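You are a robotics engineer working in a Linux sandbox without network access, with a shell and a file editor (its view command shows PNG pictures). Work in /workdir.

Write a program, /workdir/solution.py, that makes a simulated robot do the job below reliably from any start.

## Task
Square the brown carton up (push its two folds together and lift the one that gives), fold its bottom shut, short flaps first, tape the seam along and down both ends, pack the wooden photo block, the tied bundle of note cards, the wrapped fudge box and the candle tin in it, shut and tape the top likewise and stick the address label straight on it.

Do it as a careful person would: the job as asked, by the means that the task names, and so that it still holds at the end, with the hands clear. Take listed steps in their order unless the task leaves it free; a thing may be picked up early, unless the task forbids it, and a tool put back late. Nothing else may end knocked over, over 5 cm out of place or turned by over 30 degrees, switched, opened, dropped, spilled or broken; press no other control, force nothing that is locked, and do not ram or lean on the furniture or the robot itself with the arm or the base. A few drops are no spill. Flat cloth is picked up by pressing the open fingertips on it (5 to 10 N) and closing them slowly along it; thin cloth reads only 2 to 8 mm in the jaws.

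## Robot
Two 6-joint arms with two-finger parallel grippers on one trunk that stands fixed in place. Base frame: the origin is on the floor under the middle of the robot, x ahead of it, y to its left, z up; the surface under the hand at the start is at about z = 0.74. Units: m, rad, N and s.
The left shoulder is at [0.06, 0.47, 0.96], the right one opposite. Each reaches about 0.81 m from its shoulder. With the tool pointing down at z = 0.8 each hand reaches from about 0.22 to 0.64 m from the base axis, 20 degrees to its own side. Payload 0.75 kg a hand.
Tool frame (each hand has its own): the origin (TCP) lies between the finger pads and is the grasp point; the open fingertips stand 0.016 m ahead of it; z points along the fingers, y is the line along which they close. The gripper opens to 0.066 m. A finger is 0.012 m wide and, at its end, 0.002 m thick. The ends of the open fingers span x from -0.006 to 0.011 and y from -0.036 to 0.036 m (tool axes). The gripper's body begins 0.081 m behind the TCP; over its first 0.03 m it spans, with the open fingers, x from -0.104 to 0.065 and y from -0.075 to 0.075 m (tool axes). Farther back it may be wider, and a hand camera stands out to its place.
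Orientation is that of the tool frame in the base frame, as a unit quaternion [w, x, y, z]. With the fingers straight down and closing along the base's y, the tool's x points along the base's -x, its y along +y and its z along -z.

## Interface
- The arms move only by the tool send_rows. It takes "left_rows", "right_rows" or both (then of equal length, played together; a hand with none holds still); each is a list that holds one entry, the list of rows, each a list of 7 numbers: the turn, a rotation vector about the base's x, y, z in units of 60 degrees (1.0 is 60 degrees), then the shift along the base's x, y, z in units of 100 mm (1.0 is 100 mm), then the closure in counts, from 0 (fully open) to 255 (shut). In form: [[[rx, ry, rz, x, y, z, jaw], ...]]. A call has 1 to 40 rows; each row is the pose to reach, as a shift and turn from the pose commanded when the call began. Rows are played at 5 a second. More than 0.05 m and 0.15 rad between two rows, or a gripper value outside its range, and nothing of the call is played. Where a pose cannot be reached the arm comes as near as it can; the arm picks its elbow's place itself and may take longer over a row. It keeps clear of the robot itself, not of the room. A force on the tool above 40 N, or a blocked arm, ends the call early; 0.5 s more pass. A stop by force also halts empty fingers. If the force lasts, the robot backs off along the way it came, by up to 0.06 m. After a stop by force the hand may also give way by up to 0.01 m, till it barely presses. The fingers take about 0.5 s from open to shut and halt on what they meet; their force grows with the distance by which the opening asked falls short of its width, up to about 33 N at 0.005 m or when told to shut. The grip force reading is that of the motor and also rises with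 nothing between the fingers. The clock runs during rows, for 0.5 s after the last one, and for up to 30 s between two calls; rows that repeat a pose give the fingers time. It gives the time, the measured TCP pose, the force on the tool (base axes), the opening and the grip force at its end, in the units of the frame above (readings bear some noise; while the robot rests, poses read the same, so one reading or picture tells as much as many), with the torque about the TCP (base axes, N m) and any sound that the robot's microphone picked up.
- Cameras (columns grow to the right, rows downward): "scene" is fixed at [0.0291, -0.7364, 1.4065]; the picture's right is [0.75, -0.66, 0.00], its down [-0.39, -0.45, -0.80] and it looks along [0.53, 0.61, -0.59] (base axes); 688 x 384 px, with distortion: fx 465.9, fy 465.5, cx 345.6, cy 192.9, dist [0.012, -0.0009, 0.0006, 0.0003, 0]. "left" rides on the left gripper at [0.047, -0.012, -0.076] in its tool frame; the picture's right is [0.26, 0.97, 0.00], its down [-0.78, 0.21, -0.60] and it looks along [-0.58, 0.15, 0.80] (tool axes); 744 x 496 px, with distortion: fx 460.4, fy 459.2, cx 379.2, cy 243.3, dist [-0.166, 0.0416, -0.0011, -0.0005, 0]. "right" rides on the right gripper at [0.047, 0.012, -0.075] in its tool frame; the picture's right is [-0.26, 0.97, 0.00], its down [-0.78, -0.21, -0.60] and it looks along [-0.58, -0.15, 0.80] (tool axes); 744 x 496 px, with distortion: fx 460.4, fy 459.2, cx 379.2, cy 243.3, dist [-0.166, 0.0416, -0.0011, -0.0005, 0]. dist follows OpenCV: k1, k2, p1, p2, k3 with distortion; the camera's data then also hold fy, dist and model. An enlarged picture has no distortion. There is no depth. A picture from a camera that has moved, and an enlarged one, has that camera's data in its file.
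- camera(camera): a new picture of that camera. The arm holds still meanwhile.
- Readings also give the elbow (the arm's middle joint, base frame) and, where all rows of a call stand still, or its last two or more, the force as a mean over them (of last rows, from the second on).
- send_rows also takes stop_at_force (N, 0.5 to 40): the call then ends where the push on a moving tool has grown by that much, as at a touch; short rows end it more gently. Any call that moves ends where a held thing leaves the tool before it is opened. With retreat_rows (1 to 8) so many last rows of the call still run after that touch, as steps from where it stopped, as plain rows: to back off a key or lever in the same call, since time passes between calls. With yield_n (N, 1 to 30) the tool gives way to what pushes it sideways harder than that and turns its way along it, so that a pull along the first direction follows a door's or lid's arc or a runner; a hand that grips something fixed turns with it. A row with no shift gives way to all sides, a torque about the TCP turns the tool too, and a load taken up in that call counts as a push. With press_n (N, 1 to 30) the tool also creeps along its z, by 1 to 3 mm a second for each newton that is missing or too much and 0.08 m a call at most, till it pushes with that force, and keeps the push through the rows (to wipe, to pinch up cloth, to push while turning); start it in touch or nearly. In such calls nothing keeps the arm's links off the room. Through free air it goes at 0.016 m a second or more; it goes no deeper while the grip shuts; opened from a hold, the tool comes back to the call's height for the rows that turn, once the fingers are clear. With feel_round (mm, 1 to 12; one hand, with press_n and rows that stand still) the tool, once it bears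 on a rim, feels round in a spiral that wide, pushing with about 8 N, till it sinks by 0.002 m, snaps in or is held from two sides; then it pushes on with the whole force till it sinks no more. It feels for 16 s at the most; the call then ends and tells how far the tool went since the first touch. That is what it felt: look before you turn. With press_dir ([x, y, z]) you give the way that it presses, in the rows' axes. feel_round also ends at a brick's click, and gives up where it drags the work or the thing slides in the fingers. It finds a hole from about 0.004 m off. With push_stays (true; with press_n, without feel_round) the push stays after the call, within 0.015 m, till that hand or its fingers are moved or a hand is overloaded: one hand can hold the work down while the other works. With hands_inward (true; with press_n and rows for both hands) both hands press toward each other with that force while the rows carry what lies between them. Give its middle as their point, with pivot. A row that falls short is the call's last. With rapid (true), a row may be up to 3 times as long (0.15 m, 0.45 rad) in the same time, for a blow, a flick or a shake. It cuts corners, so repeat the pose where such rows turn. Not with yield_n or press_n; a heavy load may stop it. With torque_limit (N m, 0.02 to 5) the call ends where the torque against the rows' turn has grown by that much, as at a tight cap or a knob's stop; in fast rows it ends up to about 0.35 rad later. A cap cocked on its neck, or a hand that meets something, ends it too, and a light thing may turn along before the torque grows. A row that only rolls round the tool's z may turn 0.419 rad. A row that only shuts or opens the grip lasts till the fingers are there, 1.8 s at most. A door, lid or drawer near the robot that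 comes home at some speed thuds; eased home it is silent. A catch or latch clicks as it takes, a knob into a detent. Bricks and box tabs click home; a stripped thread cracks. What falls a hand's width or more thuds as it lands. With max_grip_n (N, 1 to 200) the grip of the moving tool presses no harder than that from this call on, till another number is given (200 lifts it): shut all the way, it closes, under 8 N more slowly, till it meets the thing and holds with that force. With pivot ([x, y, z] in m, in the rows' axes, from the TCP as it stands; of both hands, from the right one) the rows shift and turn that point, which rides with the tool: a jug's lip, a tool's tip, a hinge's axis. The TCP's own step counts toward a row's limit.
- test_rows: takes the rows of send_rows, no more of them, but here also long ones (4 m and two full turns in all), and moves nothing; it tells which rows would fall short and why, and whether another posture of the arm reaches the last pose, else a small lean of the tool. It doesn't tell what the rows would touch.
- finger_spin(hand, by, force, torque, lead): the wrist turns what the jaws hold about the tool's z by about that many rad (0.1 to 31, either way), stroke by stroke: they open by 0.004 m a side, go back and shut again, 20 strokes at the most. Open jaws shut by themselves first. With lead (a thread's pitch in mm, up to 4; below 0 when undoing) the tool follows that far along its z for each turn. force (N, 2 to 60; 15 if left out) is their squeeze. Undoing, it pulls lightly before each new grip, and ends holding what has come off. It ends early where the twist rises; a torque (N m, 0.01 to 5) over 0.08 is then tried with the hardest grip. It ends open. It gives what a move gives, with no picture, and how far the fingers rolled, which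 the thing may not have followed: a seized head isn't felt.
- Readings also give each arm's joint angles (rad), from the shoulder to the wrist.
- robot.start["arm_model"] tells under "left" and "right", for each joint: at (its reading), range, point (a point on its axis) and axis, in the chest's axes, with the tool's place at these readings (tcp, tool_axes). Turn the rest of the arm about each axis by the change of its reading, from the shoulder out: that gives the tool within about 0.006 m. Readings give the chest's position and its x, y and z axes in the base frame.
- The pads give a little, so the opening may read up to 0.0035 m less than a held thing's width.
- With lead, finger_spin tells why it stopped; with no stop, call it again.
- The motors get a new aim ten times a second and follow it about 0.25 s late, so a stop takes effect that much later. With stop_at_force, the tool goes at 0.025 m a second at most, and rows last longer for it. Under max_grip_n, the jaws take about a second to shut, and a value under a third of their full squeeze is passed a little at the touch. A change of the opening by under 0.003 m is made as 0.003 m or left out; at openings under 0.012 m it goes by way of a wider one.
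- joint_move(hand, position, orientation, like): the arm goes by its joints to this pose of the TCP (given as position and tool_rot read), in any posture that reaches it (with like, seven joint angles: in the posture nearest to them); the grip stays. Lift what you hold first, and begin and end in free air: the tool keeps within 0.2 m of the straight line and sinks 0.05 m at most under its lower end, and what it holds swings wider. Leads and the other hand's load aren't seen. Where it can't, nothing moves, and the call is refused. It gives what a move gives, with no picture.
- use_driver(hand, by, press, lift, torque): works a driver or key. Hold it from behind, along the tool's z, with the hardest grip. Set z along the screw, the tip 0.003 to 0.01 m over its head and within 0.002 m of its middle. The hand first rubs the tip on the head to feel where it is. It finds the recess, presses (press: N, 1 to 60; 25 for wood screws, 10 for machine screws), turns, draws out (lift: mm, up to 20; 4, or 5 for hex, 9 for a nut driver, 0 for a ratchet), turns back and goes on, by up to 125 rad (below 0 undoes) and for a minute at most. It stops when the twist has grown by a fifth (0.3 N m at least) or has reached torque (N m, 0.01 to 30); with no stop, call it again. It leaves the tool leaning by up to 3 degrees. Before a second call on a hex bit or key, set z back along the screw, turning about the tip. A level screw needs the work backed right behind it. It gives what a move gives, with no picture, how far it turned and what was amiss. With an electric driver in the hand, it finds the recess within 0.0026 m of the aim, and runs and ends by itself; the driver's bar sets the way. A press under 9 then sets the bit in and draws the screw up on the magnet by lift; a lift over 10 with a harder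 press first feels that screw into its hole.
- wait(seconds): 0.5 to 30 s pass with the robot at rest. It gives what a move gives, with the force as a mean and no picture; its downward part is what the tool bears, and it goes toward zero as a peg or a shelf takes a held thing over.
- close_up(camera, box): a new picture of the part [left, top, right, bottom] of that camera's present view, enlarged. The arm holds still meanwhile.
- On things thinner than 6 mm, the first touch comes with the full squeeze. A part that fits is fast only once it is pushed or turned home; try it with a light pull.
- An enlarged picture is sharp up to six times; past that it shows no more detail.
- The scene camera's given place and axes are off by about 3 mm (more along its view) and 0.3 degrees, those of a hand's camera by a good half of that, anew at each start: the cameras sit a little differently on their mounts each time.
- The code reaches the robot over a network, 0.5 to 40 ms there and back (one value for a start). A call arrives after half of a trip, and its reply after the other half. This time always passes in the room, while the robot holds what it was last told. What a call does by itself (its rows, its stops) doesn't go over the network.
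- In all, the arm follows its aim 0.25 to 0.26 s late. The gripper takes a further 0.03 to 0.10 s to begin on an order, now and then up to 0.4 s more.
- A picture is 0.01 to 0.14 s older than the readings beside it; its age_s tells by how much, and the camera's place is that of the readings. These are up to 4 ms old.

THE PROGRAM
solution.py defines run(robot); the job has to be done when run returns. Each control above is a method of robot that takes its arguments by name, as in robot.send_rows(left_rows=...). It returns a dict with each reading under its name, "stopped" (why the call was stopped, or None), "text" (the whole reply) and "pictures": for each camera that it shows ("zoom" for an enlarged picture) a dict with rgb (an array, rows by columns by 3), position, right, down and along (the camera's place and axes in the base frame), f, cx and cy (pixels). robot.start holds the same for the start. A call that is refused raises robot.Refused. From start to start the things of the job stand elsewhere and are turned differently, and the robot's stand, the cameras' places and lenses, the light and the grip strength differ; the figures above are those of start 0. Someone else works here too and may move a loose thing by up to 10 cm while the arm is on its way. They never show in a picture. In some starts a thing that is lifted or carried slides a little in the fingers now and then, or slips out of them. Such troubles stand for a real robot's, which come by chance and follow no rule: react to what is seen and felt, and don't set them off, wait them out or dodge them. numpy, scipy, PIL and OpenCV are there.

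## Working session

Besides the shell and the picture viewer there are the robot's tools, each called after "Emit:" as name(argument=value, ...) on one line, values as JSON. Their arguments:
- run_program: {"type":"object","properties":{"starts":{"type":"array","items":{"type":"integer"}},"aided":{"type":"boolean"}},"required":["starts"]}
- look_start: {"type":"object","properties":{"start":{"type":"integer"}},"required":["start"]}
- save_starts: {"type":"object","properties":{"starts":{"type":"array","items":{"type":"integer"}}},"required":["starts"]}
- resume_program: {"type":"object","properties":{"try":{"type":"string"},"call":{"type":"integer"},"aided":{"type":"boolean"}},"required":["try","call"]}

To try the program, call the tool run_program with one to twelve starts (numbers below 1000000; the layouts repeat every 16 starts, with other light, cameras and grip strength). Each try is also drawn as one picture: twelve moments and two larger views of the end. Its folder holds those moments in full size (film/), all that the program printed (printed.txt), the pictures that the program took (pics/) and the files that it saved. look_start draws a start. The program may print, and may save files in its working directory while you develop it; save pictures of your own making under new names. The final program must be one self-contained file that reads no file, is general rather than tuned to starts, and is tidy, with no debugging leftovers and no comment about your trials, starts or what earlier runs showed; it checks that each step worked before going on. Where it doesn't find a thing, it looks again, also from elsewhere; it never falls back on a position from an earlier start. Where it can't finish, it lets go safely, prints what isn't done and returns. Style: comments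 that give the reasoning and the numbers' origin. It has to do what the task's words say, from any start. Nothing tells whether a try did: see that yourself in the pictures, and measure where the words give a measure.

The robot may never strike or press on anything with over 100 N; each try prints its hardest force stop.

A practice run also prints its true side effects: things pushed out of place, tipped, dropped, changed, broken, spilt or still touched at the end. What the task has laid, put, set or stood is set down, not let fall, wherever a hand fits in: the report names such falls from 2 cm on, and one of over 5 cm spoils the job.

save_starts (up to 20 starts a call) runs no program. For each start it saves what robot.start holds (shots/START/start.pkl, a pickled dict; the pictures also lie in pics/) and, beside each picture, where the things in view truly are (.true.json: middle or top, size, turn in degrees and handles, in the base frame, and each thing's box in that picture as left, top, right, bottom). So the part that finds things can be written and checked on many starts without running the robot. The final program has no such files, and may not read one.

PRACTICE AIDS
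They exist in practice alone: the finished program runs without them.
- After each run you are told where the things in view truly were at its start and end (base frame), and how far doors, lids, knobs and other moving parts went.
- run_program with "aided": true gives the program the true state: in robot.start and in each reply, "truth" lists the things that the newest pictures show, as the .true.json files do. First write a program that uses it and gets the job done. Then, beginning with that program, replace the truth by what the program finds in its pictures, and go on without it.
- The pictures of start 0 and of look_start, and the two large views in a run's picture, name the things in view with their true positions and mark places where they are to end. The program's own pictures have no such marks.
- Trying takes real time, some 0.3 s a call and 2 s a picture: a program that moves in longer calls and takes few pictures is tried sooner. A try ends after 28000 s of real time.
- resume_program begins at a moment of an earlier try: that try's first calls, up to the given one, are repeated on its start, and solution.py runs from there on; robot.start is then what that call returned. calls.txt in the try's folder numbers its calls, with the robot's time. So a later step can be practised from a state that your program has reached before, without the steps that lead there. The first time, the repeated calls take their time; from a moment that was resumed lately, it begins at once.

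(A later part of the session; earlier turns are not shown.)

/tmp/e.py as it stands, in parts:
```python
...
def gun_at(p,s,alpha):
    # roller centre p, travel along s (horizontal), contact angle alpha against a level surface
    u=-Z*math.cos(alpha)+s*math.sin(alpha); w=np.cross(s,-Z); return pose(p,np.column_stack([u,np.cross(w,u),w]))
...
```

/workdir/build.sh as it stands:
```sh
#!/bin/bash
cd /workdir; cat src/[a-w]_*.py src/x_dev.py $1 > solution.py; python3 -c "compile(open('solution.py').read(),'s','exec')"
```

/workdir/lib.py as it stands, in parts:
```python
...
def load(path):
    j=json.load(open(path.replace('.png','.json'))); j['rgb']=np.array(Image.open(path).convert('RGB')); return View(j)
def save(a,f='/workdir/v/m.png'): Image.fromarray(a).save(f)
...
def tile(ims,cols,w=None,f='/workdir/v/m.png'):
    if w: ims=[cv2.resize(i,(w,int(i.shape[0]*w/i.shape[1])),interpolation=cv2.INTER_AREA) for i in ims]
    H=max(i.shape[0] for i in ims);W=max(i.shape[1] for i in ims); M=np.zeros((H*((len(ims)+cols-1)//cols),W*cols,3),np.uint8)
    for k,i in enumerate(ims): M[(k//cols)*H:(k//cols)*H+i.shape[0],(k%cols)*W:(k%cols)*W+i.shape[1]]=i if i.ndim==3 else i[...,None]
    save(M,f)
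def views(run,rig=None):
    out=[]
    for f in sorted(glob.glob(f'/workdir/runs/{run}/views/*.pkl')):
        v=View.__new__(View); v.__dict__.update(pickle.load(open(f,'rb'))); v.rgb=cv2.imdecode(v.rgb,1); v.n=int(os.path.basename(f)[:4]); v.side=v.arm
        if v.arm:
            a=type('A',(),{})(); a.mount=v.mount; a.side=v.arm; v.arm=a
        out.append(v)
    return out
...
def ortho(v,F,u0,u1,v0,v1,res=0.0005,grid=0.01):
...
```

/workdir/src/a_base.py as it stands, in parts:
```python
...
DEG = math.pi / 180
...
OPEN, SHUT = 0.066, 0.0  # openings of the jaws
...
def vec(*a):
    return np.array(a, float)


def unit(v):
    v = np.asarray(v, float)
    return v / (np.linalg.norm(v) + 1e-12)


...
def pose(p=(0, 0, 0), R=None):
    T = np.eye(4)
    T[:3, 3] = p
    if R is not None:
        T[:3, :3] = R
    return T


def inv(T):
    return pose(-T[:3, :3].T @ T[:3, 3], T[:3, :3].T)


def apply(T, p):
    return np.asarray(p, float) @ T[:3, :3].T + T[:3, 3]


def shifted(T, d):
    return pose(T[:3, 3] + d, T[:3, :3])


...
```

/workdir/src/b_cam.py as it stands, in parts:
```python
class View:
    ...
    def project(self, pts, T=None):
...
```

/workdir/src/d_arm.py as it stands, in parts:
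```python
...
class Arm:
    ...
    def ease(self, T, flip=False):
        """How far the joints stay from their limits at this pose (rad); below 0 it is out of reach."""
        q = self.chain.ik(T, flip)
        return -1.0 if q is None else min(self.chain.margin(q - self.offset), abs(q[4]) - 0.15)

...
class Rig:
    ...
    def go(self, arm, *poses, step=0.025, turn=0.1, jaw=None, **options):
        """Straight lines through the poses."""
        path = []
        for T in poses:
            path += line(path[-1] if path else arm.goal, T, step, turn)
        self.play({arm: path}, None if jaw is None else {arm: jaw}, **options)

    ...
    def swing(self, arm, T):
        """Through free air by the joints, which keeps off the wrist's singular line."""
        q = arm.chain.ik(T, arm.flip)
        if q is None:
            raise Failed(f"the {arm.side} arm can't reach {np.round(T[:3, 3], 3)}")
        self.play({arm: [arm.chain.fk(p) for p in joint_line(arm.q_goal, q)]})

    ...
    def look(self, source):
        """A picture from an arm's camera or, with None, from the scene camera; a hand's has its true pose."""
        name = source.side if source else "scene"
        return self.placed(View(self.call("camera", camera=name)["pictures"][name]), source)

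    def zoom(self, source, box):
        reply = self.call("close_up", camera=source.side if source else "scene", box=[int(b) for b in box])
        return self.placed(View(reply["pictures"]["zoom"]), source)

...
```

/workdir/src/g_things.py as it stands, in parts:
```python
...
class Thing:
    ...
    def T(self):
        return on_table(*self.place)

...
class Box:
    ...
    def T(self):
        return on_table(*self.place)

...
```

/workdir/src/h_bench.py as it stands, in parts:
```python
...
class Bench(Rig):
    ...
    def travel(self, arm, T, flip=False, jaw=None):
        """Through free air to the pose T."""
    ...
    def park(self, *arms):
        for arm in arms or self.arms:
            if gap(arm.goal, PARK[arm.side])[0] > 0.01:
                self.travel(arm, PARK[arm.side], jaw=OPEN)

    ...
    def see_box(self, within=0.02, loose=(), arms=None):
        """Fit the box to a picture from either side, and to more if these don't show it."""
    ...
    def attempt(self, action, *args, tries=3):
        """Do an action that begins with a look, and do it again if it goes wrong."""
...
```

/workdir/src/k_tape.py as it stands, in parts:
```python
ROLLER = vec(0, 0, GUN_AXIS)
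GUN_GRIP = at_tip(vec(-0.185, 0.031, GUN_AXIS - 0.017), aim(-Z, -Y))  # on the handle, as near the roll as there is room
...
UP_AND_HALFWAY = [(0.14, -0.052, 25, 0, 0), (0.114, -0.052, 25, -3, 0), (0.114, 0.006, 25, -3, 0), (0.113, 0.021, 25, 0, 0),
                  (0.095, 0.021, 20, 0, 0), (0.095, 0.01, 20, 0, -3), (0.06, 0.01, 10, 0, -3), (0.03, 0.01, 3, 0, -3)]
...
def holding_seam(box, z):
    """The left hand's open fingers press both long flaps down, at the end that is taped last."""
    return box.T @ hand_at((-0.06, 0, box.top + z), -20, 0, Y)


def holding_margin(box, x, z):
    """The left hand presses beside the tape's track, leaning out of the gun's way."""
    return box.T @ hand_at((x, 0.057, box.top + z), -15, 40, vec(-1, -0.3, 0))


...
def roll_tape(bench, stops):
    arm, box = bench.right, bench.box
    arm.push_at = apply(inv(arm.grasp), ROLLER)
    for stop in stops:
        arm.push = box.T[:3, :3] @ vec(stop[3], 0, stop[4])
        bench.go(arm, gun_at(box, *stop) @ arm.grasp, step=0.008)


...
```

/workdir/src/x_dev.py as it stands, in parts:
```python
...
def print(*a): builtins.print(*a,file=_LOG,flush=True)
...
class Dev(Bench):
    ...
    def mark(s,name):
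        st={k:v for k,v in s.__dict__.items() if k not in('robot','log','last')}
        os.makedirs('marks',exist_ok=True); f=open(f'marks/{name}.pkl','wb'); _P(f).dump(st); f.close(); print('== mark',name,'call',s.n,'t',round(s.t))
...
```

```bash
cd /workdir && grep -v "heard" runs/066_start9/out.txt | cut -c1-110 | sed -n '4,$p'
```

```text
trial 0.8 -1.5 -0.052
[283] down roller [-108.9    0.4  -39.4] sl -57.8 F [-2.6  0.2 -1.7]  
[284] start roller [-108.5    0.3  -56.7] sl -54.1 F [-7.   4.  -4.1]  
[285] (-54, -52) roller [-108.8   -1.   -64. ] sl -52.8 F [-6.2  4.7 -7.4]  
[286] (-55, -50) roller [-108.6   -1.5  -65.6] sl -50.6 F [-7.5  4.3 -7.2]  
[287] (-57, -48) roller [-108.7   -1.3  -66.5] sl -48.6 F [-7.9  5.6 -5.8]  
[288] (-58, -46) roller [-108.7   -2.3  -68.8] sl -46.6 F [-7.5  3.1 -6.7]  
[289] (-60, -44) roller [-108.2   -1.3  -69.9] sl -44.8 F [-6.7  5.2 -6.4]  
[290] (-62, -42) roller [-108.6   -0.7  -71.1] sl -42.8 F [-7.   4.6 -6.8]  
[291] (-63, -40) roller [-110.8   -1.8  -71.3] sl -41.0 F [-7.8  4.7 -6.2]  
[292] (-65, -38) roller [-113.4   -2.3  -71.1] sl -38.8 F [-8.1  5.3 -4.6]  
[293] (-66, -36) roller [-116.6   -3.1  -71.6] sl -36.7 F [-10.1   5.   -5. ]  
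[294] (-68, -34) roller [-118.6   -2.8  -70.7] sl -34.7 F [-9.9  4.7 -4.1]  
[295] (-70, -32) roller [-121.3   -3.3  -71.6] sl -32.6 F [-9.4  4.6 -2.4]  
[296] (-71, -30) roller [-122.5   -3.4  -70.8] sl -30.7 F [-10.2   4.2  -2.6]  
no cut
[297] off roller [-141.4   -2.7  -72.1] sl -29.8 F [ 4.8 -5.  -3.5]  
[298] up roller [-162.    -1.7   33.3] sl -15.3 F [-1.   0.1 -7.5]  
trial 0.4 -1.5 -0.056
[307] down roller [-107.7    1.1  -40.9] sl -57.8 F [-2.   0.7 -1.5]  
[308] start roller [-107.4    1.1  -62.3] sl -54.4 F [-3.7  1.4 -2.7]  
[309] (-57, -52) roller [-107.6   -2.   -68.6] sl -52.9 F [-6.1  6.  -7.5]  
[310] (-58, -50) roller [-107.6   -1.7  -68.4] sl -50.7 F [-6.9  5.1 -8.1]  
[311] (-58, -48) roller [-107.3   -1.6  -69.4] sl -48.6 F [-8.2  4.3 -6.5]  
[312] (-59, -46) roller [-107.6   -1.3  -70.4] sl -46.8 F [-6.7  5.1 -7.1]  
[313] (-60, -44) roller [-107.4   -0.8  -70.7] sl -44.9 F [-6.9  4.7 -6.2]  
[314] (-61, -42) roller [-107.2   -0.5  -70.5] sl -42.9 F [-7.5  5.1 -6.8]  
[315] (-62, -40) roller [-109.    -1.6  -70.3] sl -41.1 F [-7.3  5.5 -6.2]  
[316] (-62, -38) roller [-112.    -1.9  -70.9] sl -39.0 F [-8.2  4.8 -6.1]  
[317] (-63, -36) roller [-113.4   -3.4  -69.3] sl -37.2 F [-7.8  3.6 -5.7]  
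[318] (-64, -34) roller [-115.7   -3.2  -68.8] sl -35.0 F [-8.1  3.9 -3.5]  
[319] (-65, -32) roller [-118.5   -3.3  -68.8] sl -32.9 F [-8.1  4.7 -4.1]  
[320] (-66, -30) roller [-120.6   -3.5  -68.1] sl -30.9 F [-9.6  4.1 -3.6]  
no cut
[321] off roller [-141.3   -0.7  -67.6] sl -29.7 F [ 5.4 -3.4 -2.5]  
[322] up roller [-160.8   -0.7   33.5] sl -15.5 F [-1.   0.4 -8.5]  
trial 0.8 -1.5 -0.045
[330] down roller [-107.5    2.3  -39.2] sl -58.0 F [-1.2  0.  -1.2]  
[331] start roller [-107.4   -0.4  -55.6] sl -54.5 F [-7.3  4.4 -7.5]  
[332] (-47, -52) roller [-107.3   -0.1  -58.4] sl -52.6 F [-8.   5.6 -6.3]  
[333] (-48, -50) roller [-107.1    0.   -58.9] sl -50.7 F [-7.7  6.3 -6.4]  
[334] (-50, -48) roller [-107.1   -0.3  -60.3] sl -48.9 F [-7.6  5.2 -6.4]  
[335] (-51, -46) roller [-107.    -0.4  -61.1] sl -46.9 F [-7.4  4.7 -7.4]  
[336] (-53, -44) roller [-107.1   -0.7  -64. ] sl -44.7 F [-6.4  6.2 -7.3]  
[337] (-55, -42) roller [-107.2   -1.   -64.6] sl -42.7 F [-7.2  4.4 -7. ]  
[338] (-56, -40) roller [-107.2   -0.3  -65.2] sl -40.9 F [-7.2  5.  -6.4]  
[339] (-58, -38) roller [-108.9   -1.7  -64.5] sl -39.1 F [-6.5  5.  -5.3]  
[340] (-59, -36) roller [-111.3   -2.9  -65.3] sl -37.1 F [-7.8  5.6 -6.7]  
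[341] (-61, -34) roller [-113.9   -3.5  -65.2] sl -35.0 F [-8.   4.7 -4. ]  
[342] (-63, -32) roller [-116.7   -2.4  -66. ] sl -32.9 F [-9.5  5.  -4.7]  
[343] (-64, -30) roller [-118.9   -3.   -65.8] sl -31.0 F [-9.1  3.5 -4. ]  
no cut
[344] off roller [-140.    -0.6  -64.8] sl -29.8 F [ 6.2 -3.8 -3.2]  
[345] up roller [-159.7   -2.1   32.7] sl -15.5 F [-1.   0.2 -7.3]  
trial 1.2 -1.5 -0.045
[353] down roller [-107.2    0.7  -39.5] sl -58.1 F [-0.7  0.1 -1.3]  
[354] start roller [-107.4    0.8  -55.1] sl -54.6 F [-7.2  5.1 -7.1]  
[355] (-47, -52) roller [-107.5   -0.1  -57.4] sl -52.7 F [-7.6  5.4 -7.3]  
[356] (-50, -50) roller [-106.9   -0.3  -59.6] sl -50.8 F [-7.3  5.7 -7. ]  
[357] (-52, -48) roller [-107.2   -0.3  -62.5] sl -48.8 F [-6.2  4.9 -7.2]  
[358] (-55, -46) roller [-106.8    0.2  -64.9] sl -46.8 F [-6.8  4.9 -6.6]  
[359] (-57, -44) roller [-107.    -1.   -65.3] sl -45.1 F [-6.9  5.  -6.8]  
[360] (-59, -42) roller [-106.7   -1.1  -68.8] sl -42.9 F [-7.9  4.1 -6.7]  
[361] (-62, -40) roller [-108.5   -1.4  -69.2] sl -41.1 F [-7.   5.4 -6.7]  
[362] (-64, -38) roller [-110.8   -3.2  -69.4] sl -39.1 F [-8.   5.5 -5.3]  
[363] (-67, -36) roller [-113.9   -3.8  -71.3] sl -37.1 F [-8.3  4.4 -5. ]  
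[364] (-69, -34) roller [-117.4   -2.7  -72.1] sl -35.0 F [-8.7  5.2 -5. ]  
[365] (-71, -32) roller [-119.8   -2.8  -72.4] sl -33.1 F [-9.4  4.2 -3.6]  
[366] (-74, -30) roller [-122.8   -3.   -73.1] sl -31.0 F [-9.8  4.2 -2.7]  
no cut
[367] off roller [-139.4   -0.4  -74.2] sl -29.9 F [ 5.3 -3.8 -2.8]  
[368] up roller [-161.5   -0.9   34.8] sl -15.4 F [ 0.4  0.3 -7.8]  
trial 0.0 -3 -0.06
[376] down roller [-107.3   -0.5  -38.7] sl -57.9 F [-1.8 -0.1 -1.5]  
[377] start roller [-107.4   -0.2  -63.4] sl -54.4 F [-2.6  0.6 -1. ]  
[378] (-60, -52) roller [-107.6   -2.2  -75.9] sl -52.2 F [-7.2  4.8 -6.5]  
[379] (-60, -50) roller [-107.2   -1.8  -75.6] sl -50.4 F [-6.5  6.2 -7. ]  
[380] (-60, -48) roller [-107.4   -2.5  -75.2] sl -48.4 F [-6.   5.3 -8. ]  
[381] (-60, -46) roller [-106.8   -2.7  -74.7] sl -46.5 F [-6.6  5.2 -8. ]  
[382] (-60, -44) roller [-106.7   -2.4  -74.5] sl -44.5 F [-6.4  5.7 -8.2]  
[383] (-60, -42) roller [-107.6   -2.3  -71.8] sl -42.6 F [-6.8  5.1 -6.2]  
[384] (-60, -40) roller [-109.2   -2.9  -70.6] sl -40.8 F [-6.7  4.6 -6.8]  
[385] (-60, -38) roller [-111.7   -2.7  -70.1] sl -38.7 F [-7.7  4.5 -5.5]  
[386] (-60, -36) roller [-113.5   -4.1  -69.6] sl -37.0 F [-7.8  4.7 -5.6]  
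[387] (-60, -34) roller [-116.    -4.3  -68.6] sl -34.6 F [-7.6  5.4 -4.8]  
[388] (-60, -32) roller [-117.9   -4.6  -67.4] sl -32.8 F [-8.6  4.6 -5.5]  
[389] (-60, -30) roller [-119.2   -4.6  -66.3] sl -30.8 F [-8.5  4.4 -5. ]  
no cut
[390] off roller [-140.3    0.5  -60.9] sl -29.7 F [ 5.5 -4.5 -2.8]  
[391] up roller [-161.3   -1.9   33.5] sl -15.4 F [-1.  -0.4 -7.4]  
END
```

```bash
cd /workdir && python3 - <<'E'
from lib import *
V=views('066_start9'); print([(v.n,v.side) for v in V])
tile([v.rgb for v in V if v.side is None][1:3],2)
E
```

```text
[(248, 'right'), (261, 'left'), (263, 'left'), (299, None), (300, None), (323, None), (346, None), (369, None), (392, None)]
```

View /workdir/v/m.png

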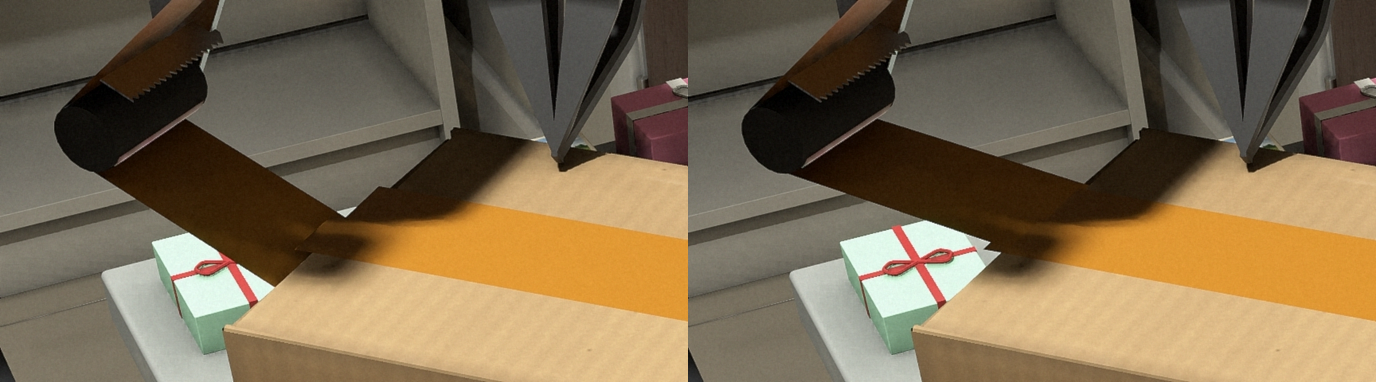

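```bash
cd /workdir && cat > ex/common.py <<'E'
def rl(d,tag):
    G=inv(d.box.T)@d.right.pose@inv(d.right.grasp); u=G[:3,0]
    print(f'[{d.n}]',tag,'roller',np.round((apply(G,ROLLER)-d.box.top*Z)*1e3).astype(int),f'sl {math.degrees(math.atan2(-u[0],-u[2])):.0f}','F',np.round(d.right.force@d.box.T[:3,:3]).astype(int),'SNAP' if 'snap' in d.heard else '','rip' if 'rip\n' in d.heard+'\n' else '')
def szoom(d,p,half=60):
    u=(d.mem.get('sv') or d.mem.setdefault('sv',d.look(None))).project(p); u=np.clip(u,(half,half*.56),(688-half,384-half*.56)); return d.zoom(None,[u[0]-half,u[1]-half*.56,u[0]+half,u[1]+half*.56])
E
cat > ex/cut2.py <<'E'
RESUME=('065_start9',7)
def main(bench,L,R):
    left, box = bench.left, bench.box
    bench.park(left)
    bench.attempt(take_gun)
    bench.see_box(arms=[left])
    bench.travel(left, holding_seam(box, 0.07), jaw=OPEN)
    left.push = -10 * Z
    bench.go(left, holding_seam(box, 0.002), step=0.006)
    box.flaps[:] = 90 * DEG
    roll_tape(bench, UP_AND_HALFWAY)
    left.push = np.zeros(3)
    bench.go(left, holding_seam(box, 0.03), shifted(holding_seam(box, 0.05), box.T[:3, :3] @ vec(-0.07, 0.03, 0)))
    bench.swing(left, holding_margin(box, -0.13, 0.05))
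    bench.go(left, holding_margin(box, -0.04, 0.03), jaw=SHUT)
    left.push = -12 * Z
    bench.go(left, holding_margin(box, -0.04, 0.002), step=0.008)
    bench.mark('margin')
    for trial,(x,z,s0,s1) in enumerate(((-0.165,0.012,0,52),(-0.15,-0.035,-20,20),(-0.124,-0.065,-66,-30),(-0.124,-0.05,-66,-30))):
        print('trial',x,z)
        if trial: roll_tape(bench,[(-0.03,0.03,-20,0,0)])
        roll_tape(bench, [(-0.03, 0.01, -20, 0, -3), (-0.1, 0.01, min(s0,-20), 0, -3), (-0.124, 0.012, min(s0,-20), 0, 0),(x,z,min(s0,-20),0,0)]); rl(bench,'out')
        for k,sl in enumerate(range(s0,s1,4)):
            if R.ease(gun_at(box,x,z,sl)@R.grasp,True)<0: print('no reach'); break
            roll_tape(bench,[(x,z,sl,0,0)]); rl(bench,sl)
            cut='snap' in bench.heard
            if cut or (trial==0 and k%3==0): szoom(bench,apply(box.T,(x+0.02,0,box.top+z)),50)
            if cut: break
        roll_tape(bench,[(x-0.03,z,sl,0,0)]); rl(bench,'off')
        roll_tape(bench,[(-0.17,0.04,-15,0,0)]); rl(bench,'up')
        szoom(bench,apply(box.T,(-0.12,0,box.top)),60)
E
cat ex/common.py ex/cut2.py > /tmp/e.py; ./build.sh /tmp/e.py
```

```text
(no output)
```

Emit:
resume_program(try="065_start9", call=244, aided=true)

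```text
start 9: the program ran to its end; ended at 796 s after 111 calls; force stops 0; side effects: parcel back bottom is still touched; parcel gun is still touched; picture: runs/067_start9/film.png
truly, at the start (base frame, m): brown carton middle [0.45, -0.099, 0.742], turned -90.0 degrees; wooden photo block middle [0.352, 0.093, 0.752], turned -87.0 degrees; brown carton inside top [0.408, -0.099, 0.813], turned -90.0 degrees; tied bundle of note cards middle [0.443, 0.129, 0.75], turned 171.0 degrees; wrapped fudge box middle [0.34, 0.181, 0.757], turned 23.0 degrees; candle tin middle [0.315, 0.275, 0.757], turned 67.0 degrees; address label middle [0.598, 0.122, 0.815], turned -73.0 degrees; brown carton front bottom flap middle [0.366, -0.099, 0.742], turned to 0.0 degrees (shut 90.0, open 0.0); brown carton left bottom flap middle [0.37, -0.069, 0.748], turned to 0.0 degrees (shut 90.0, open 0.0); brown carton left wall middle [0.45, -0.068, 0.748], turned to 2.0 degrees (shut 90.0, open 0.0); brown carton back bottom flap middle [0.367, -0.239, 0.751], turned to 0.0 degrees (shut 90.0, open 0.0); brown carton back wall middle [0.451, -0.238, 0.751], turned to 178.0 degrees (shut 90.0, open 0.0); brown carton right bottom flap middle [0.371, -0.269, 0.744], turned to -0.0 degrees (shut 90.0, open 0.0); brown carton right wall middle [0.451, -0.269, 0.744], turned to 2.0 degrees (shut 90.0, open 0.0); brown carton left top flap middle [0.53, -0.068, 0.748], turned to 0.0 degrees (shut 90.0, open 0.0); brown carton front top flap middle [0.534, -0.098, 0.742], turned to 0.0 degrees (shut 90.0, open 0.0)
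truly, at the end (base frame, m): brown carton middle [0.3, -0.075, 0.859], turned -49.0 degrees; wooden photo block middle [0.445, 0.293, 0.752], turned -1.0 degrees; brown carton inside top [0.353, -0.027, 0.901], turned -49.0 degrees; tied bundle of note cards middle [0.291, 0.294, 0.75], turned 180.0 degrees; wrapped fudge box middle [0.526, 0.309, 0.757], turned 90.0 degrees; candle tin middle [0.612, 0.307, 0.757], turned 66.0 degrees; address label middle [0.598, 0.122, 0.815], turned -73.0 degrees; brown carton back bottom flap middle [0.384, -0.008, 0.907], turned to 90.3 degrees (shut 90.0, open 0.0); red tape gun middle [0.245, 0.098, 1.093], turned -62.0 degrees; brown carton left bottom flap middle [0.311, 0.02, 0.903], turned to 90.0 degrees (shut 90.0, open 0.0); brown carton back wall middle [0.411, 0.016, 0.859], turned to 92.3 degrees (shut 90.0, open 0.0); brown carton left wall middle [0.288, 0.047, 0.859], turned to 87.7 degrees (shut 90.0, open 0.0); brown carton front bottom flap middle [0.326, -0.051, 0.907], turned to 89.7 degrees (shut 90.0, open 0.0); brown carton right bottom flap middle [0.4, -0.078, 0.903], turned to 90.0 degrees (shut 90.0, open 0.0); brown carton back top flap middle [0.412, 0.017, 0.775], turned to -2.2 degrees (shut 90.0, open 0.0); brown carton left top flap middle [0.288, 0.047, 0.779], turned to 0.0 degrees (shut 90.0, open 0.0)
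truly, parts that move: brown carton front bottom flap turns from 90 (shut) to 0 (open) degrees: 0 at the start, 0 to 90.3 on the way, 89.7 at the end; brown carton left bottom flap turns from 90 (shut) to 0 (open) degrees: 0 at the start, 0 to 90 on the way, 90 at the end; brown carton left wall turns from 90 (shut) to 0 (open) degrees: 2 at the start, 2 to 87.9 on the way, 87.7 at the end; brown carton back bottom flap turns from 90 (shut) to 0 (open) degrees: 0 at the start, 0 to 90.3 on the way, 90.3 at the end; brown carton back wall turns from 90 (shut) to 0 (open) degrees: 178 at the start, 92.1 to 178 on the way, 92.3 at the end; brown carton right bottom flap turns from 90 (shut) to 0 (open) degrees: -0 at the start, -0 to 90 on the way, 90 at the end; brown carton right wall turns from 90 (shut) to 0 (open) degrees: 2 at the start, 2 to 87.9 on the way, 87.9 at the end; brown carton left top flap turns from 90 (shut) to 0 (open) degrees: 0 at the start, 0 to 0 on the way, 0 at the end
```

```bash
cd /workdir && grep -v "heard" runs/067_start9/out.txt | cut -c1-110 | sed -n '4,$p'; python3 - <<'E'
from lib import *
V=[v for v in views('067_start9') if v.side is None][1:]; print([v.n for v in V])
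tile([v.rgb for v in V][:12],3,460)
E
```

```text
== mark margin call 277 t 682
trial -0.165 0.012
[281] out roller [-165    0   12] sl -20 F [ 6 -4 -5]  
[282] 0 roller [-164   -2    5] sl -0 F [-6  5 -6]  
[285] 4 roller [-164   -1    5] sl 4 F [-5  6 -5]  
[286] 8 roller [-164   -1    5] sl 7 F [-4  5 -5]  
[287] 12 roller [-164   -2    6] sl 12 F [-5  5 -5]  
[289] 16 roller [-164   -2    5] sl 16 F [-4  5 -6]  
[290] 20 roller [-165   -3    5] sl 19 F [-5  5 -6]  
[291] 24 roller [-165   -2    5] sl 24 F [-4  6 -6]  
[293] 28 roller [-163    0    6] sl 27 F [-3  5 -5]  
[294] 32 roller [-164   -2    6] sl 31 F [-3  4 -5]  
[295] 36 roller [-164   -2    8] sl 35 F [-1 -1 -1]  
[297] 40 roller [-165   -1   10] sl 40 F [-1  1  0]  
[298] 44 roller [-166    0   18] sl 44 F [-1  0  3]  
[299] 48 roller [-165    4   27] sl 49 F [ 0 -1  6]  
[301] off roller [-174   18   26] sl 48 F [ 6 -2  4]  
[302] up roller [-170    0   39] sl -15 F [ 5 -3 -4] SNAP 
trial -0.15 -0.035
[308] out roller [-150    0  -36] sl -20 F [ 4 -4 -3]  
[309] -20 roller [-150    1  -36] sl -20 F [ 3 -3 -1]  
[310] -16 roller [-149   -1  -43] sl -16 F [-6  5 -6]  
[311] -12 roller [-150   -2  -42] sl -12 F [-5  5 -6]  
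[312] -8 roller [-150    0  -43] sl -8 F [-5  5 -6]  
[313] -4 roller [-150   -2  -42] sl -4 F [-4  5 -6]  
[314] 0 roller [-151   -2  -42] sl -0 F [-6  5 -6]  
[315] 4 roller [-152   -2  -39] sl 4 F [-5  6 -5]  
[316] 8 roller [-155   -1  -34] sl 8 F [-5  6 -4]  
[317] 12 roller [-157   -1  -30] sl 12 F [-4  4 -1]  
[318] 16 roller [-159    0  -25] sl 17 F [-5  4  0]  
[319] off roller [-181    1  -30] sl 16 F [ 3 -5  0]  
[320] up roller [-171    1   38] sl -15 F [ 6 -5 -5]  
trial -0.124 -0.065
[326] out roller [-123    0  -66] sl -66 F [ 1  0 -2]  
[327] -66 roller [-123    0  -66] sl -66 F [ 2 -2 -2]  
[328] -62 roller [-123    0  -74] sl -62 F [-7  5 -8]  
[329] -58 roller [-125    0  -74] sl -58 F [-7  4 -8]  
[330] -54 roller [-123   -1  -73] sl -54 F [-7  6 -7]  
[331] -50 roller [-124   -1  -74] sl -50 F [-6  5 -7]  
[332] -46 roller [-123   -2  -73] sl -46 F [-6  5 -8]  
[333] -42 roller [-123   -1  -73] sl -42 F [-6  5 -7]  
[334] -38 roller [-124   -1  -72] sl -38 F [-6  5 -7]  
[335] -34 roller [-123   -1  -73] sl -34 F [-6  6 -7]  
[336] off roller [-154    0  -67] sl -33 F [ 6 -3 -3]  
[337] up roller [-171    0   33] sl -15 F [-1  0 -8]  
trial -0.124 -0.05
[343] out roller [-123   -1  -51] sl -66 F [ 2  0 -1]  
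[344] -66 roller [-123   -1  -51] sl -66 F [ 0  0 -2]  
[345] -62 roller [-124   -2  -59] sl -62 F [-7  5 -7]  
[346] -58 roller [-123   -2  -57] sl -59 F [-7  6 -7]  
[347] -54 roller [-124   -1  -58] sl -54 F [-8  6 -7]  
[348] -50 roller [-124   -1  -58] sl -50 F [-7  5 -8]  
[349] -46 roller [-125   -2  -59] sl -46 F [-7  5 -8]  
[350] -42 roller [-125   -1  -58] sl -42 F [-6  4 -7]  
[351] -38 roller [-123   -1  -57] sl -38 F [-6  5 -6]  
[352] -34 roller [-125    0  -57] sl -34 F [-6  4 -6]  
[353] off roller [-154    0  -51] sl -34 F [ 5 -4 -3]  
[354] up roller [-173    0   34] sl -15 F [-2  1 -6] SNAP 
END
[284, 288, 292, 296, 300, 303, 321, 338, 355]
```

View /workdir/v/m.png

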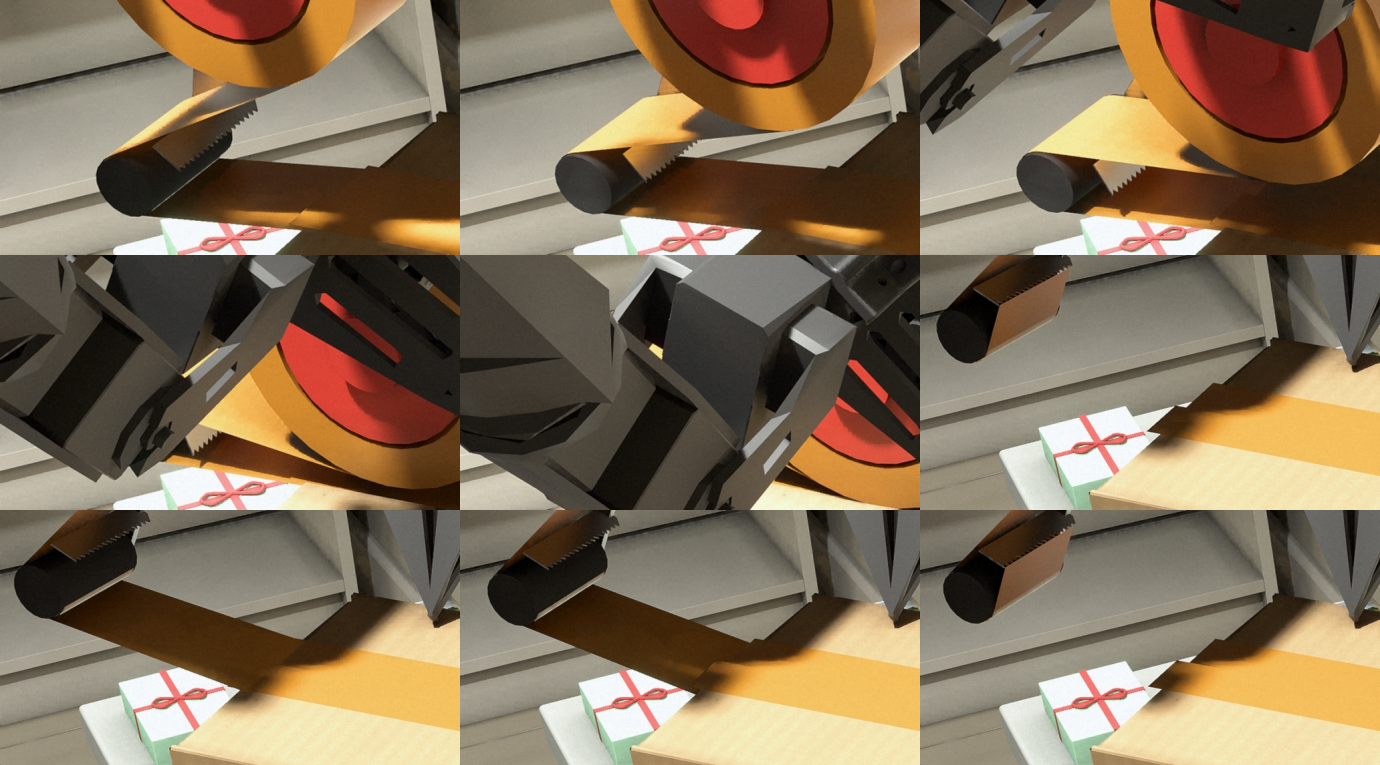

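```bash
cd /workdir && python3 - <<'E'
from lib import *
V={v.n:v for v in views('067_start9')}
ims=[]
for n in (284,292,303):
    v=V[n]; G=v.poses[1]@inv(GUN_GRIP)
    F=G@pose((0,0,0.054))
    ims.append(ortho(v,F,-0.075,0.035,-0.035,0.075,0.00025))
tile(ims,3)
E
```

```text
(no output)
```

View /workdir/v/m.png

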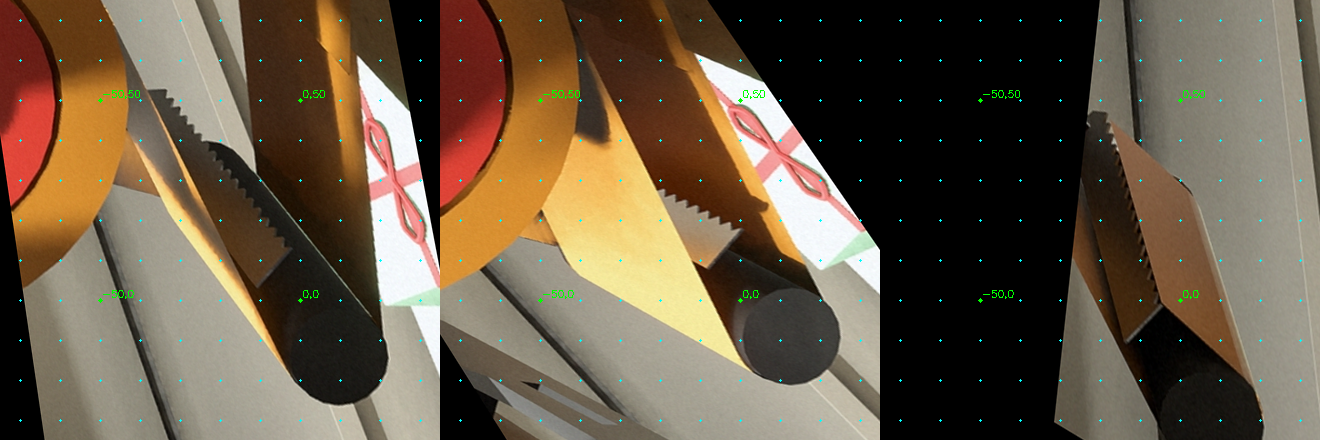

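```bash
cd /workdir && python3 - <<'E'
from lib import *
best=[]
for run in ('065_start9','065_start8','065_start11'):
  for v in views(run):
    t=(v.truth or {}).get('carton leaflet')
    if t and v.side:
        c=np.array(t.get('centre') or t.get('top')); uv=v.project(c)
        if 200<uv[0]<540 and 130<uv[1]<360: best.append((np.linalg.norm(c-v.T[:3,3]),run,v.n,v,t))
best.sort(key=lambda b:b[0]); print([(round(b[0],2),b[1],b[2]) for b in best[:5]]); 
if best: print(best[0][4]); save(cv2.resize(best[0][3].rgb,None,fx=1.5,fy=1.5,interpolation=cv2.INTER_CUBIC))
E
ls v | head -40 | tr '\n' ' '; grep -l -i leaflet old/*.py
```

```text
[]
a.png a.txt b.png b.txt dall.txt m.png m0.png m1.png mos.png sfm_017_start0.pkl sfm_017_start11.pkl old/e3.py
```

```bash
cd /workdir && grep -n -i -B1 -A3 leaflet old/e3.py | cut -c1-220 | head -20; python3 - <<'E'
from lib import *
best=[]
for run in ('065_start9','065_start8','065_start11','065_start0'):
  for v in views(run):
    t=(v.truth or {}).get('carton leaflet')
    if t and v.side:
        c=np.array(t.get('centre') or t.get('top')); uv=v.project(c)
        best.append((np.linalg.norm(uv-(372,248)),run,v.n,v,t,np.linalg.norm(c-v.T[:3,3])))
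best.sort(key=lambda b:b[0]); print([(round(b[0]),b[1],b[2],round(b[5],2)) for b in best[:5]]); print(best[0][4])
im=np.array(Image.open('start0/pics/000_scene.png')); save(cv2.resize(im,None,fx=1.6,fy=1.6,interpolation=cv2.INTER_CUBIC))
E
ls runs | head -12 | tr '\n' ' '; ls runs/003*/pics runs/004*/pics 2>/dev/null | head -30 | tr '\n' ' '
```

```text
2-    setup(d); rng=np.random.default_rng(2)
3:    lf=d.truth.get('carton leaflet'); c0,ex,ey=cframe(d)
4-    lc=np.array(lf['centre']) if lf else vec(0.72,c0[1]-0.08,0.87)
5-    park={L:pose((0.25,0.40,1.05),aim(-Z,Y)),R:pose((0.25,-0.66,1.05),aim(-Z,Y))}
6-    for a,o in ((L,R),(R,L)):
[(156, '065_start0', 28, np.float64(0.49)), (208, '065_start11', 20, np.float64(0.5)), (217, '065_start11', 28, np.float64(0.5)), (225, '065_start8', 281, np.float64(0.68)), (250, '065_start8', 283, np.float64(0.66))]
{'name': 'carton leaflet', 'centre': [0.718, -0.276, 0.873], 'size': [0.42, 0.193, 0.265], 'yaw': -88.0, 'tilt': 0, 'foot_top_z': [0.74, 1.005]}
002_start0 003_start0 004_start0 005_start7 006_start7 007_start7 008_start7 009_start7 010_start7 011_start9 012_start14 013_start3 runs/003_start0/pics: 000_left.json 000_left.png 000_right.json 000_right.png 000_scene.json 000_scene.png 002_right.json 002_right.png 004_right.json 004_right.png 007_right.json 007_right.png 008_zoom.json 008_zoom.png 010_right.json 010_right.png 013_right.json 013_right.png 017_right.json 017_right.png 021_right.json 021_right.png 024_left.json 024_left.png 027_left.json 027_left.png 031_right.json 031_right.png 033_right.json 
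```

```bash
cd /workdir && ls runs/003_start0/pics/*zoom.png runs/004_start0/pics/*zoom.png runs/005_start7/pics/*zoom.png 2>/dev/null | head; python3 -c "
from PIL import Image
im=Image.open('runs/003_start0/pics/008_zoom.png'); print(im.size); im.save('v/m.png')"
```

```text
runs/003_start0/pics/008_zoom.png
(744, 500)
```

View /workdir/v/m.png

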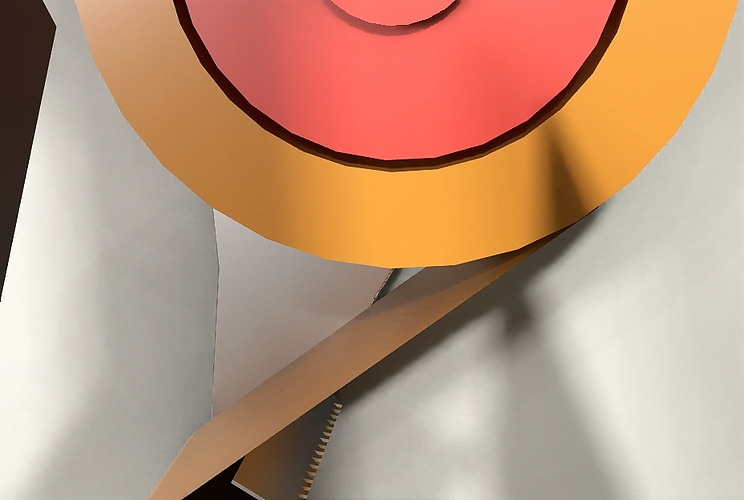

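```bash
cd /workdir && python3 - <<'E'
from lib import *
best=[]
for f in glob.glob('runs/00[2-9]*/pics/*.png')+glob.glob('runs/01[0-6]*/pics/*.png'):
    if 'scene' in f or '_start0' not in f: continue
    j=json.load(open(f.replace('.png','.json'))); c=vec(0.718,-0.276,0.873)-j['position']
    best.append((math.degrees(math.acos(unit(c)@j['along'])),np.linalg.norm(c),f))
best.sort(); print([(round(a),round(b,2),f) for a,b,f in best[:6]])
im=np.array(Image.open(min(best[:6],key=lambda b:b[1])[2]).convert('RGB')); save(cv2.resize(im,None,fx=1.6,fy=1.6,interpolation=cv2.INTER_CUBIC))
E
```

```text
[(1, np.float64(0.63), 'runs/016_start0/pics/013_left.png'), (2, np.float64(0.38), 'runs/016_start0/pics/114_right.png'), (4, np.float64(0.64), 'runs/016_start0/pics/011_left.png'), (6, np.float64(0.52), 'runs/016_start0/pics/008_left.png'), (6, np.float64(0.36), 'runs/016_start0/pics/107_right.png'), (9, np.float64(0.51), 'runs/016_start0/pics/109_right.png')]
```

View /workdir/v/m.png

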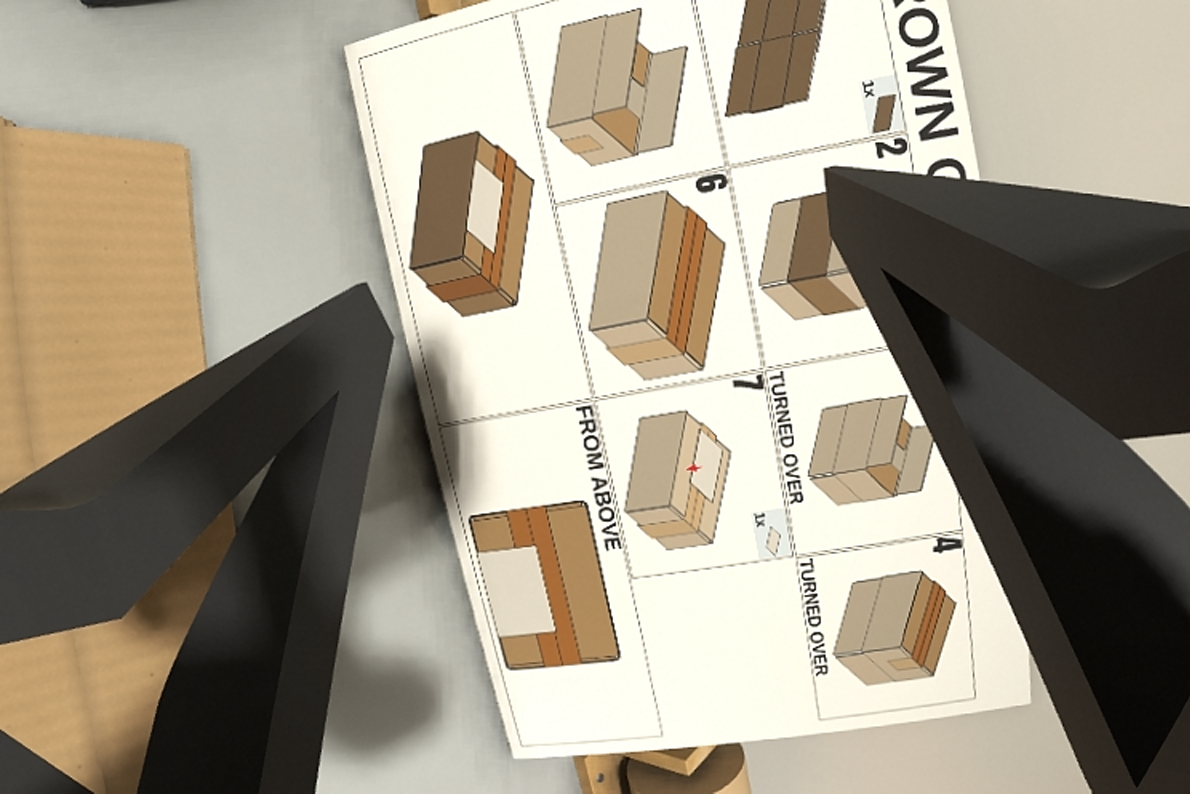

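```bash
cd /workdir && cat > ex/cut3.py <<'E'
RESUME=('067_start9','margin')
def rp(d): return apply(inv(d.box.T)@d.right.pose@inv(d.right.grasp),ROLLER)-d.box.top*Z
def main(bench,L,R):
    left, box = bench.left, bench.box
    def polar(L,phi): 
        phi*=DEG; return (-L*math.sin(phi)-12*math.cos(phi))/1e3,(-L*math.cos(phi)+12*math.sin(phi))/1e3
    trials=[[(55,30,-22),(68,6,-22)],[(60,14,-40),(66,12,-14)],[(60,24,-30),(72,2,-30)],[(62,30,-24),(72,6,-24)],[(55,30,-22),(68,6,-22)]]
    for trial,(a,b) in enumerate(trials):
        print('trial',a,b)
        if trial: roll_tape(bench,[(-0.03,0.03,-20,0,0)])
        roll_tape(bench, [(-0.03, 0.01, -20, 0, -3), (-0.092, 0.01, -40, 0, -3)]); rl(bench,'top'); z0=rp(bench)[2]-0.012
        roll_tape(bench, [(-0.122, 0.012, -50, 0, 0),(-0.122,-0.008,-50,0,0),(-0.113,-0.008,-50,2.5,0)]); rl(bench,'wall'); x0=rp(bench)[0]+0.012
        roll_tape(bench,[(x0-0.028,z0-0.018,-45,0,0)])
        for s in np.linspace(0,1,9):
            l,phi,sl=np.add(a,np.subtract(b,a)*s); x,z=polar(l,phi)
            roll_tape(bench,[(x0+x,z0+z,sl,0,0)]); p=(rp(bench)-(x0,0,z0))*1e3
            Lm=math.sqrt(p[0]**2+p[2]**2-144); ph=math.degrees(math.atan2(-p[0],-p[2])-math.atan2(12,Lm))
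            rl(bench,f'L {Lm:.0f} phi {ph:.0f} a {ph-sl:.0f}')
            cut='snap' in bench.heard
            if cut: break
        szoom(bench,apply(box.T,(-0.12,0,box.top-0.02)),50)
        roll_tape(bench,[(x0+x-0.025,z0+z,sl,0,0)]); rl(bench,'off')
        roll_tape(bench,[(-0.17,0.04,-15,0,0)]); rl(bench,'up')
        szoom(bench,apply(box.T,(-0.12,0,box.top)),60)
E
cat ex/common.py ex/cut3.py > /tmp/e.py; ./build.sh /tmp/e.py
```

```text
(no output)
```

Emit:
resume_program(try="067_start9", call=277)

```text
start 9: the program ran to its end; ended at 817 s after 100 calls; force stops 0; side effects: parcel back bottom is still touched; parcel gun is still touched; picture: runs/068_start9/film.png
truly, at the start (base frame, m): brown carton middle [0.45, -0.099, 0.742], turned -90.0 degrees; wooden photo block middle [0.352, 0.093, 0.752], turned -87.0 degrees; brown carton inside top [0.408, -0.099, 0.813], turned -90.0 degrees; tied bundle of note cards middle [0.443, 0.129, 0.75], turned 171.0 degrees; wrapped fudge box middle [0.34, 0.181, 0.757], turned 23.0 degrees; candle tin middle [0.315, 0.275, 0.757], turned 67.0 degrees; address label middle [0.598, 0.122, 0.815], turned -73.0 degrees; brown carton front bottom flap middle [0.366, -0.099, 0.742], turned to 0.0 degrees (shut 90.0, open 0.0); brown carton left bottom flap middle [0.37, -0.069, 0.748], turned to 0.0 degrees (shut 90.0, open 0.0); brown carton left wall middle [0.45, -0.068, 0.748], turned to 2.0 degrees (shut 90.0, open 0.0); brown carton back bottom flap middle [0.367, -0.239, 0.751], turned to 0.0 degrees (shut 90.0, open 0.0); brown carton back wall middle [0.451, -0.238, 0.751], turned to 178.0 degrees (shut 90.0, open 0.0); brown carton right bottom flap middle [0.371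, -0.269, 0.744], turned to -0.0 degrees (shut 90.0, open 0.0); brown carton right wall middle [0.451, -0.269, 0.744], turned to 2.0 degrees (shut 90.0, open 0.0); brown carton left top flap middle [0.53, -0.068, 0.748], turned to 0.0 degrees (shut 90.0, open 0.0); brown carton front top flap middle [0.534, -0.098, 0.742], turned to 0.0 degrees (shut 90.0, open 0.0)
truly, at the end (base frame, m): brown carton middle [0.301, -0.076, 0.859], turned -48.0 degrees; wooden photo block middle [0.445, 0.293, 0.752], turned -1.0 degrees; brown carton inside top [0.355, -0.028, 0.901], turned -48.0 degrees; tied bundle of note cards middle [0.291, 0.294, 0.75], turned 180.0 degrees; wrapped fudge box middle [0.526, 0.309, 0.757], turned 90.0 degrees; candle tin middle [0.612, 0.307, 0.757], turned 66.0 degrees; address label middle [0.598, 0.122, 0.815], turned -73.0 degrees; brown carton back bottom flap middle [0.385, -0.008, 0.907], turned to 90.3 degrees (shut 90.0, open 0.0); red tape gun middle [0.245, 0.097, 1.09], turned -66.0 degrees; brown carton left bottom flap middle [0.312, 0.018, 0.903], turned to 90.0 degrees (shut 90.0, open 0.0); brown carton back wall middle [0.412, 0.015, 0.859], turned to 92.2 degrees (shut 90.0, open 0.0); brown carton left wall middle [0.289, 0.046, 0.859], turned to 87.8 degrees (shut 90.0, open 0.0); brown carton front bottom flap middle [0.328, -0.052, 0.907], turned to 89.6 degrees (shut 90.0, open 0.0); brown carton right bottom flap middle [0.402, -0.079, 0.903], turned to 90.0 degrees (shut 90.0, open 0.0); brown carton back top flap middle [0.413, 0.016, 0.775], turned to -1.9 degrees (shut 90.0, open 0.0); brown carton left top flap middle [0.289, 0.046, 0.779], turned to 0.0 degrees (shut 90.0, open 0.0)
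truly, parts that move: brown carton front bottom flap turns from 90 (shut) to 0 (open) degrees: 0 at the start, 0 to 90.3 on the way, 89.6 at the end; brown carton left bottom flap turns from 90 (shut) to 0 (open) degrees: 0 at the start, 0 to 90 on the way, 90 at the end; brown carton left wall turns from 90 (shut) to 0 (open) degrees: 2 at the start, 2 to 87.9 on the way, 87.8 at the end; brown carton back bottom flap turns from 90 (shut) to 0 (open) degrees: 0 at the start, 0 to 90.3 on the way, 90.3 at the end; brown carton back wall turns from 90 (shut) to 0 (open) degrees: 178 at the start, 92.1 to 178 on the way, 92.2 at the end; brown carton right bottom flap turns from 90 (shut) to 0 (open) degrees: -0 at the start, -0 to 90 on the way, 90 at the end; brown carton right wall turns from 90 (shut) to 0 (open) degrees: 2 at the start, 2 to 87.9 on the way, 87.9 at the end; brown carton left top flap turns from 90 (shut) to 0 (open) degrees: 0 at the start, 0 to 0 on the way, 0 at the end
```

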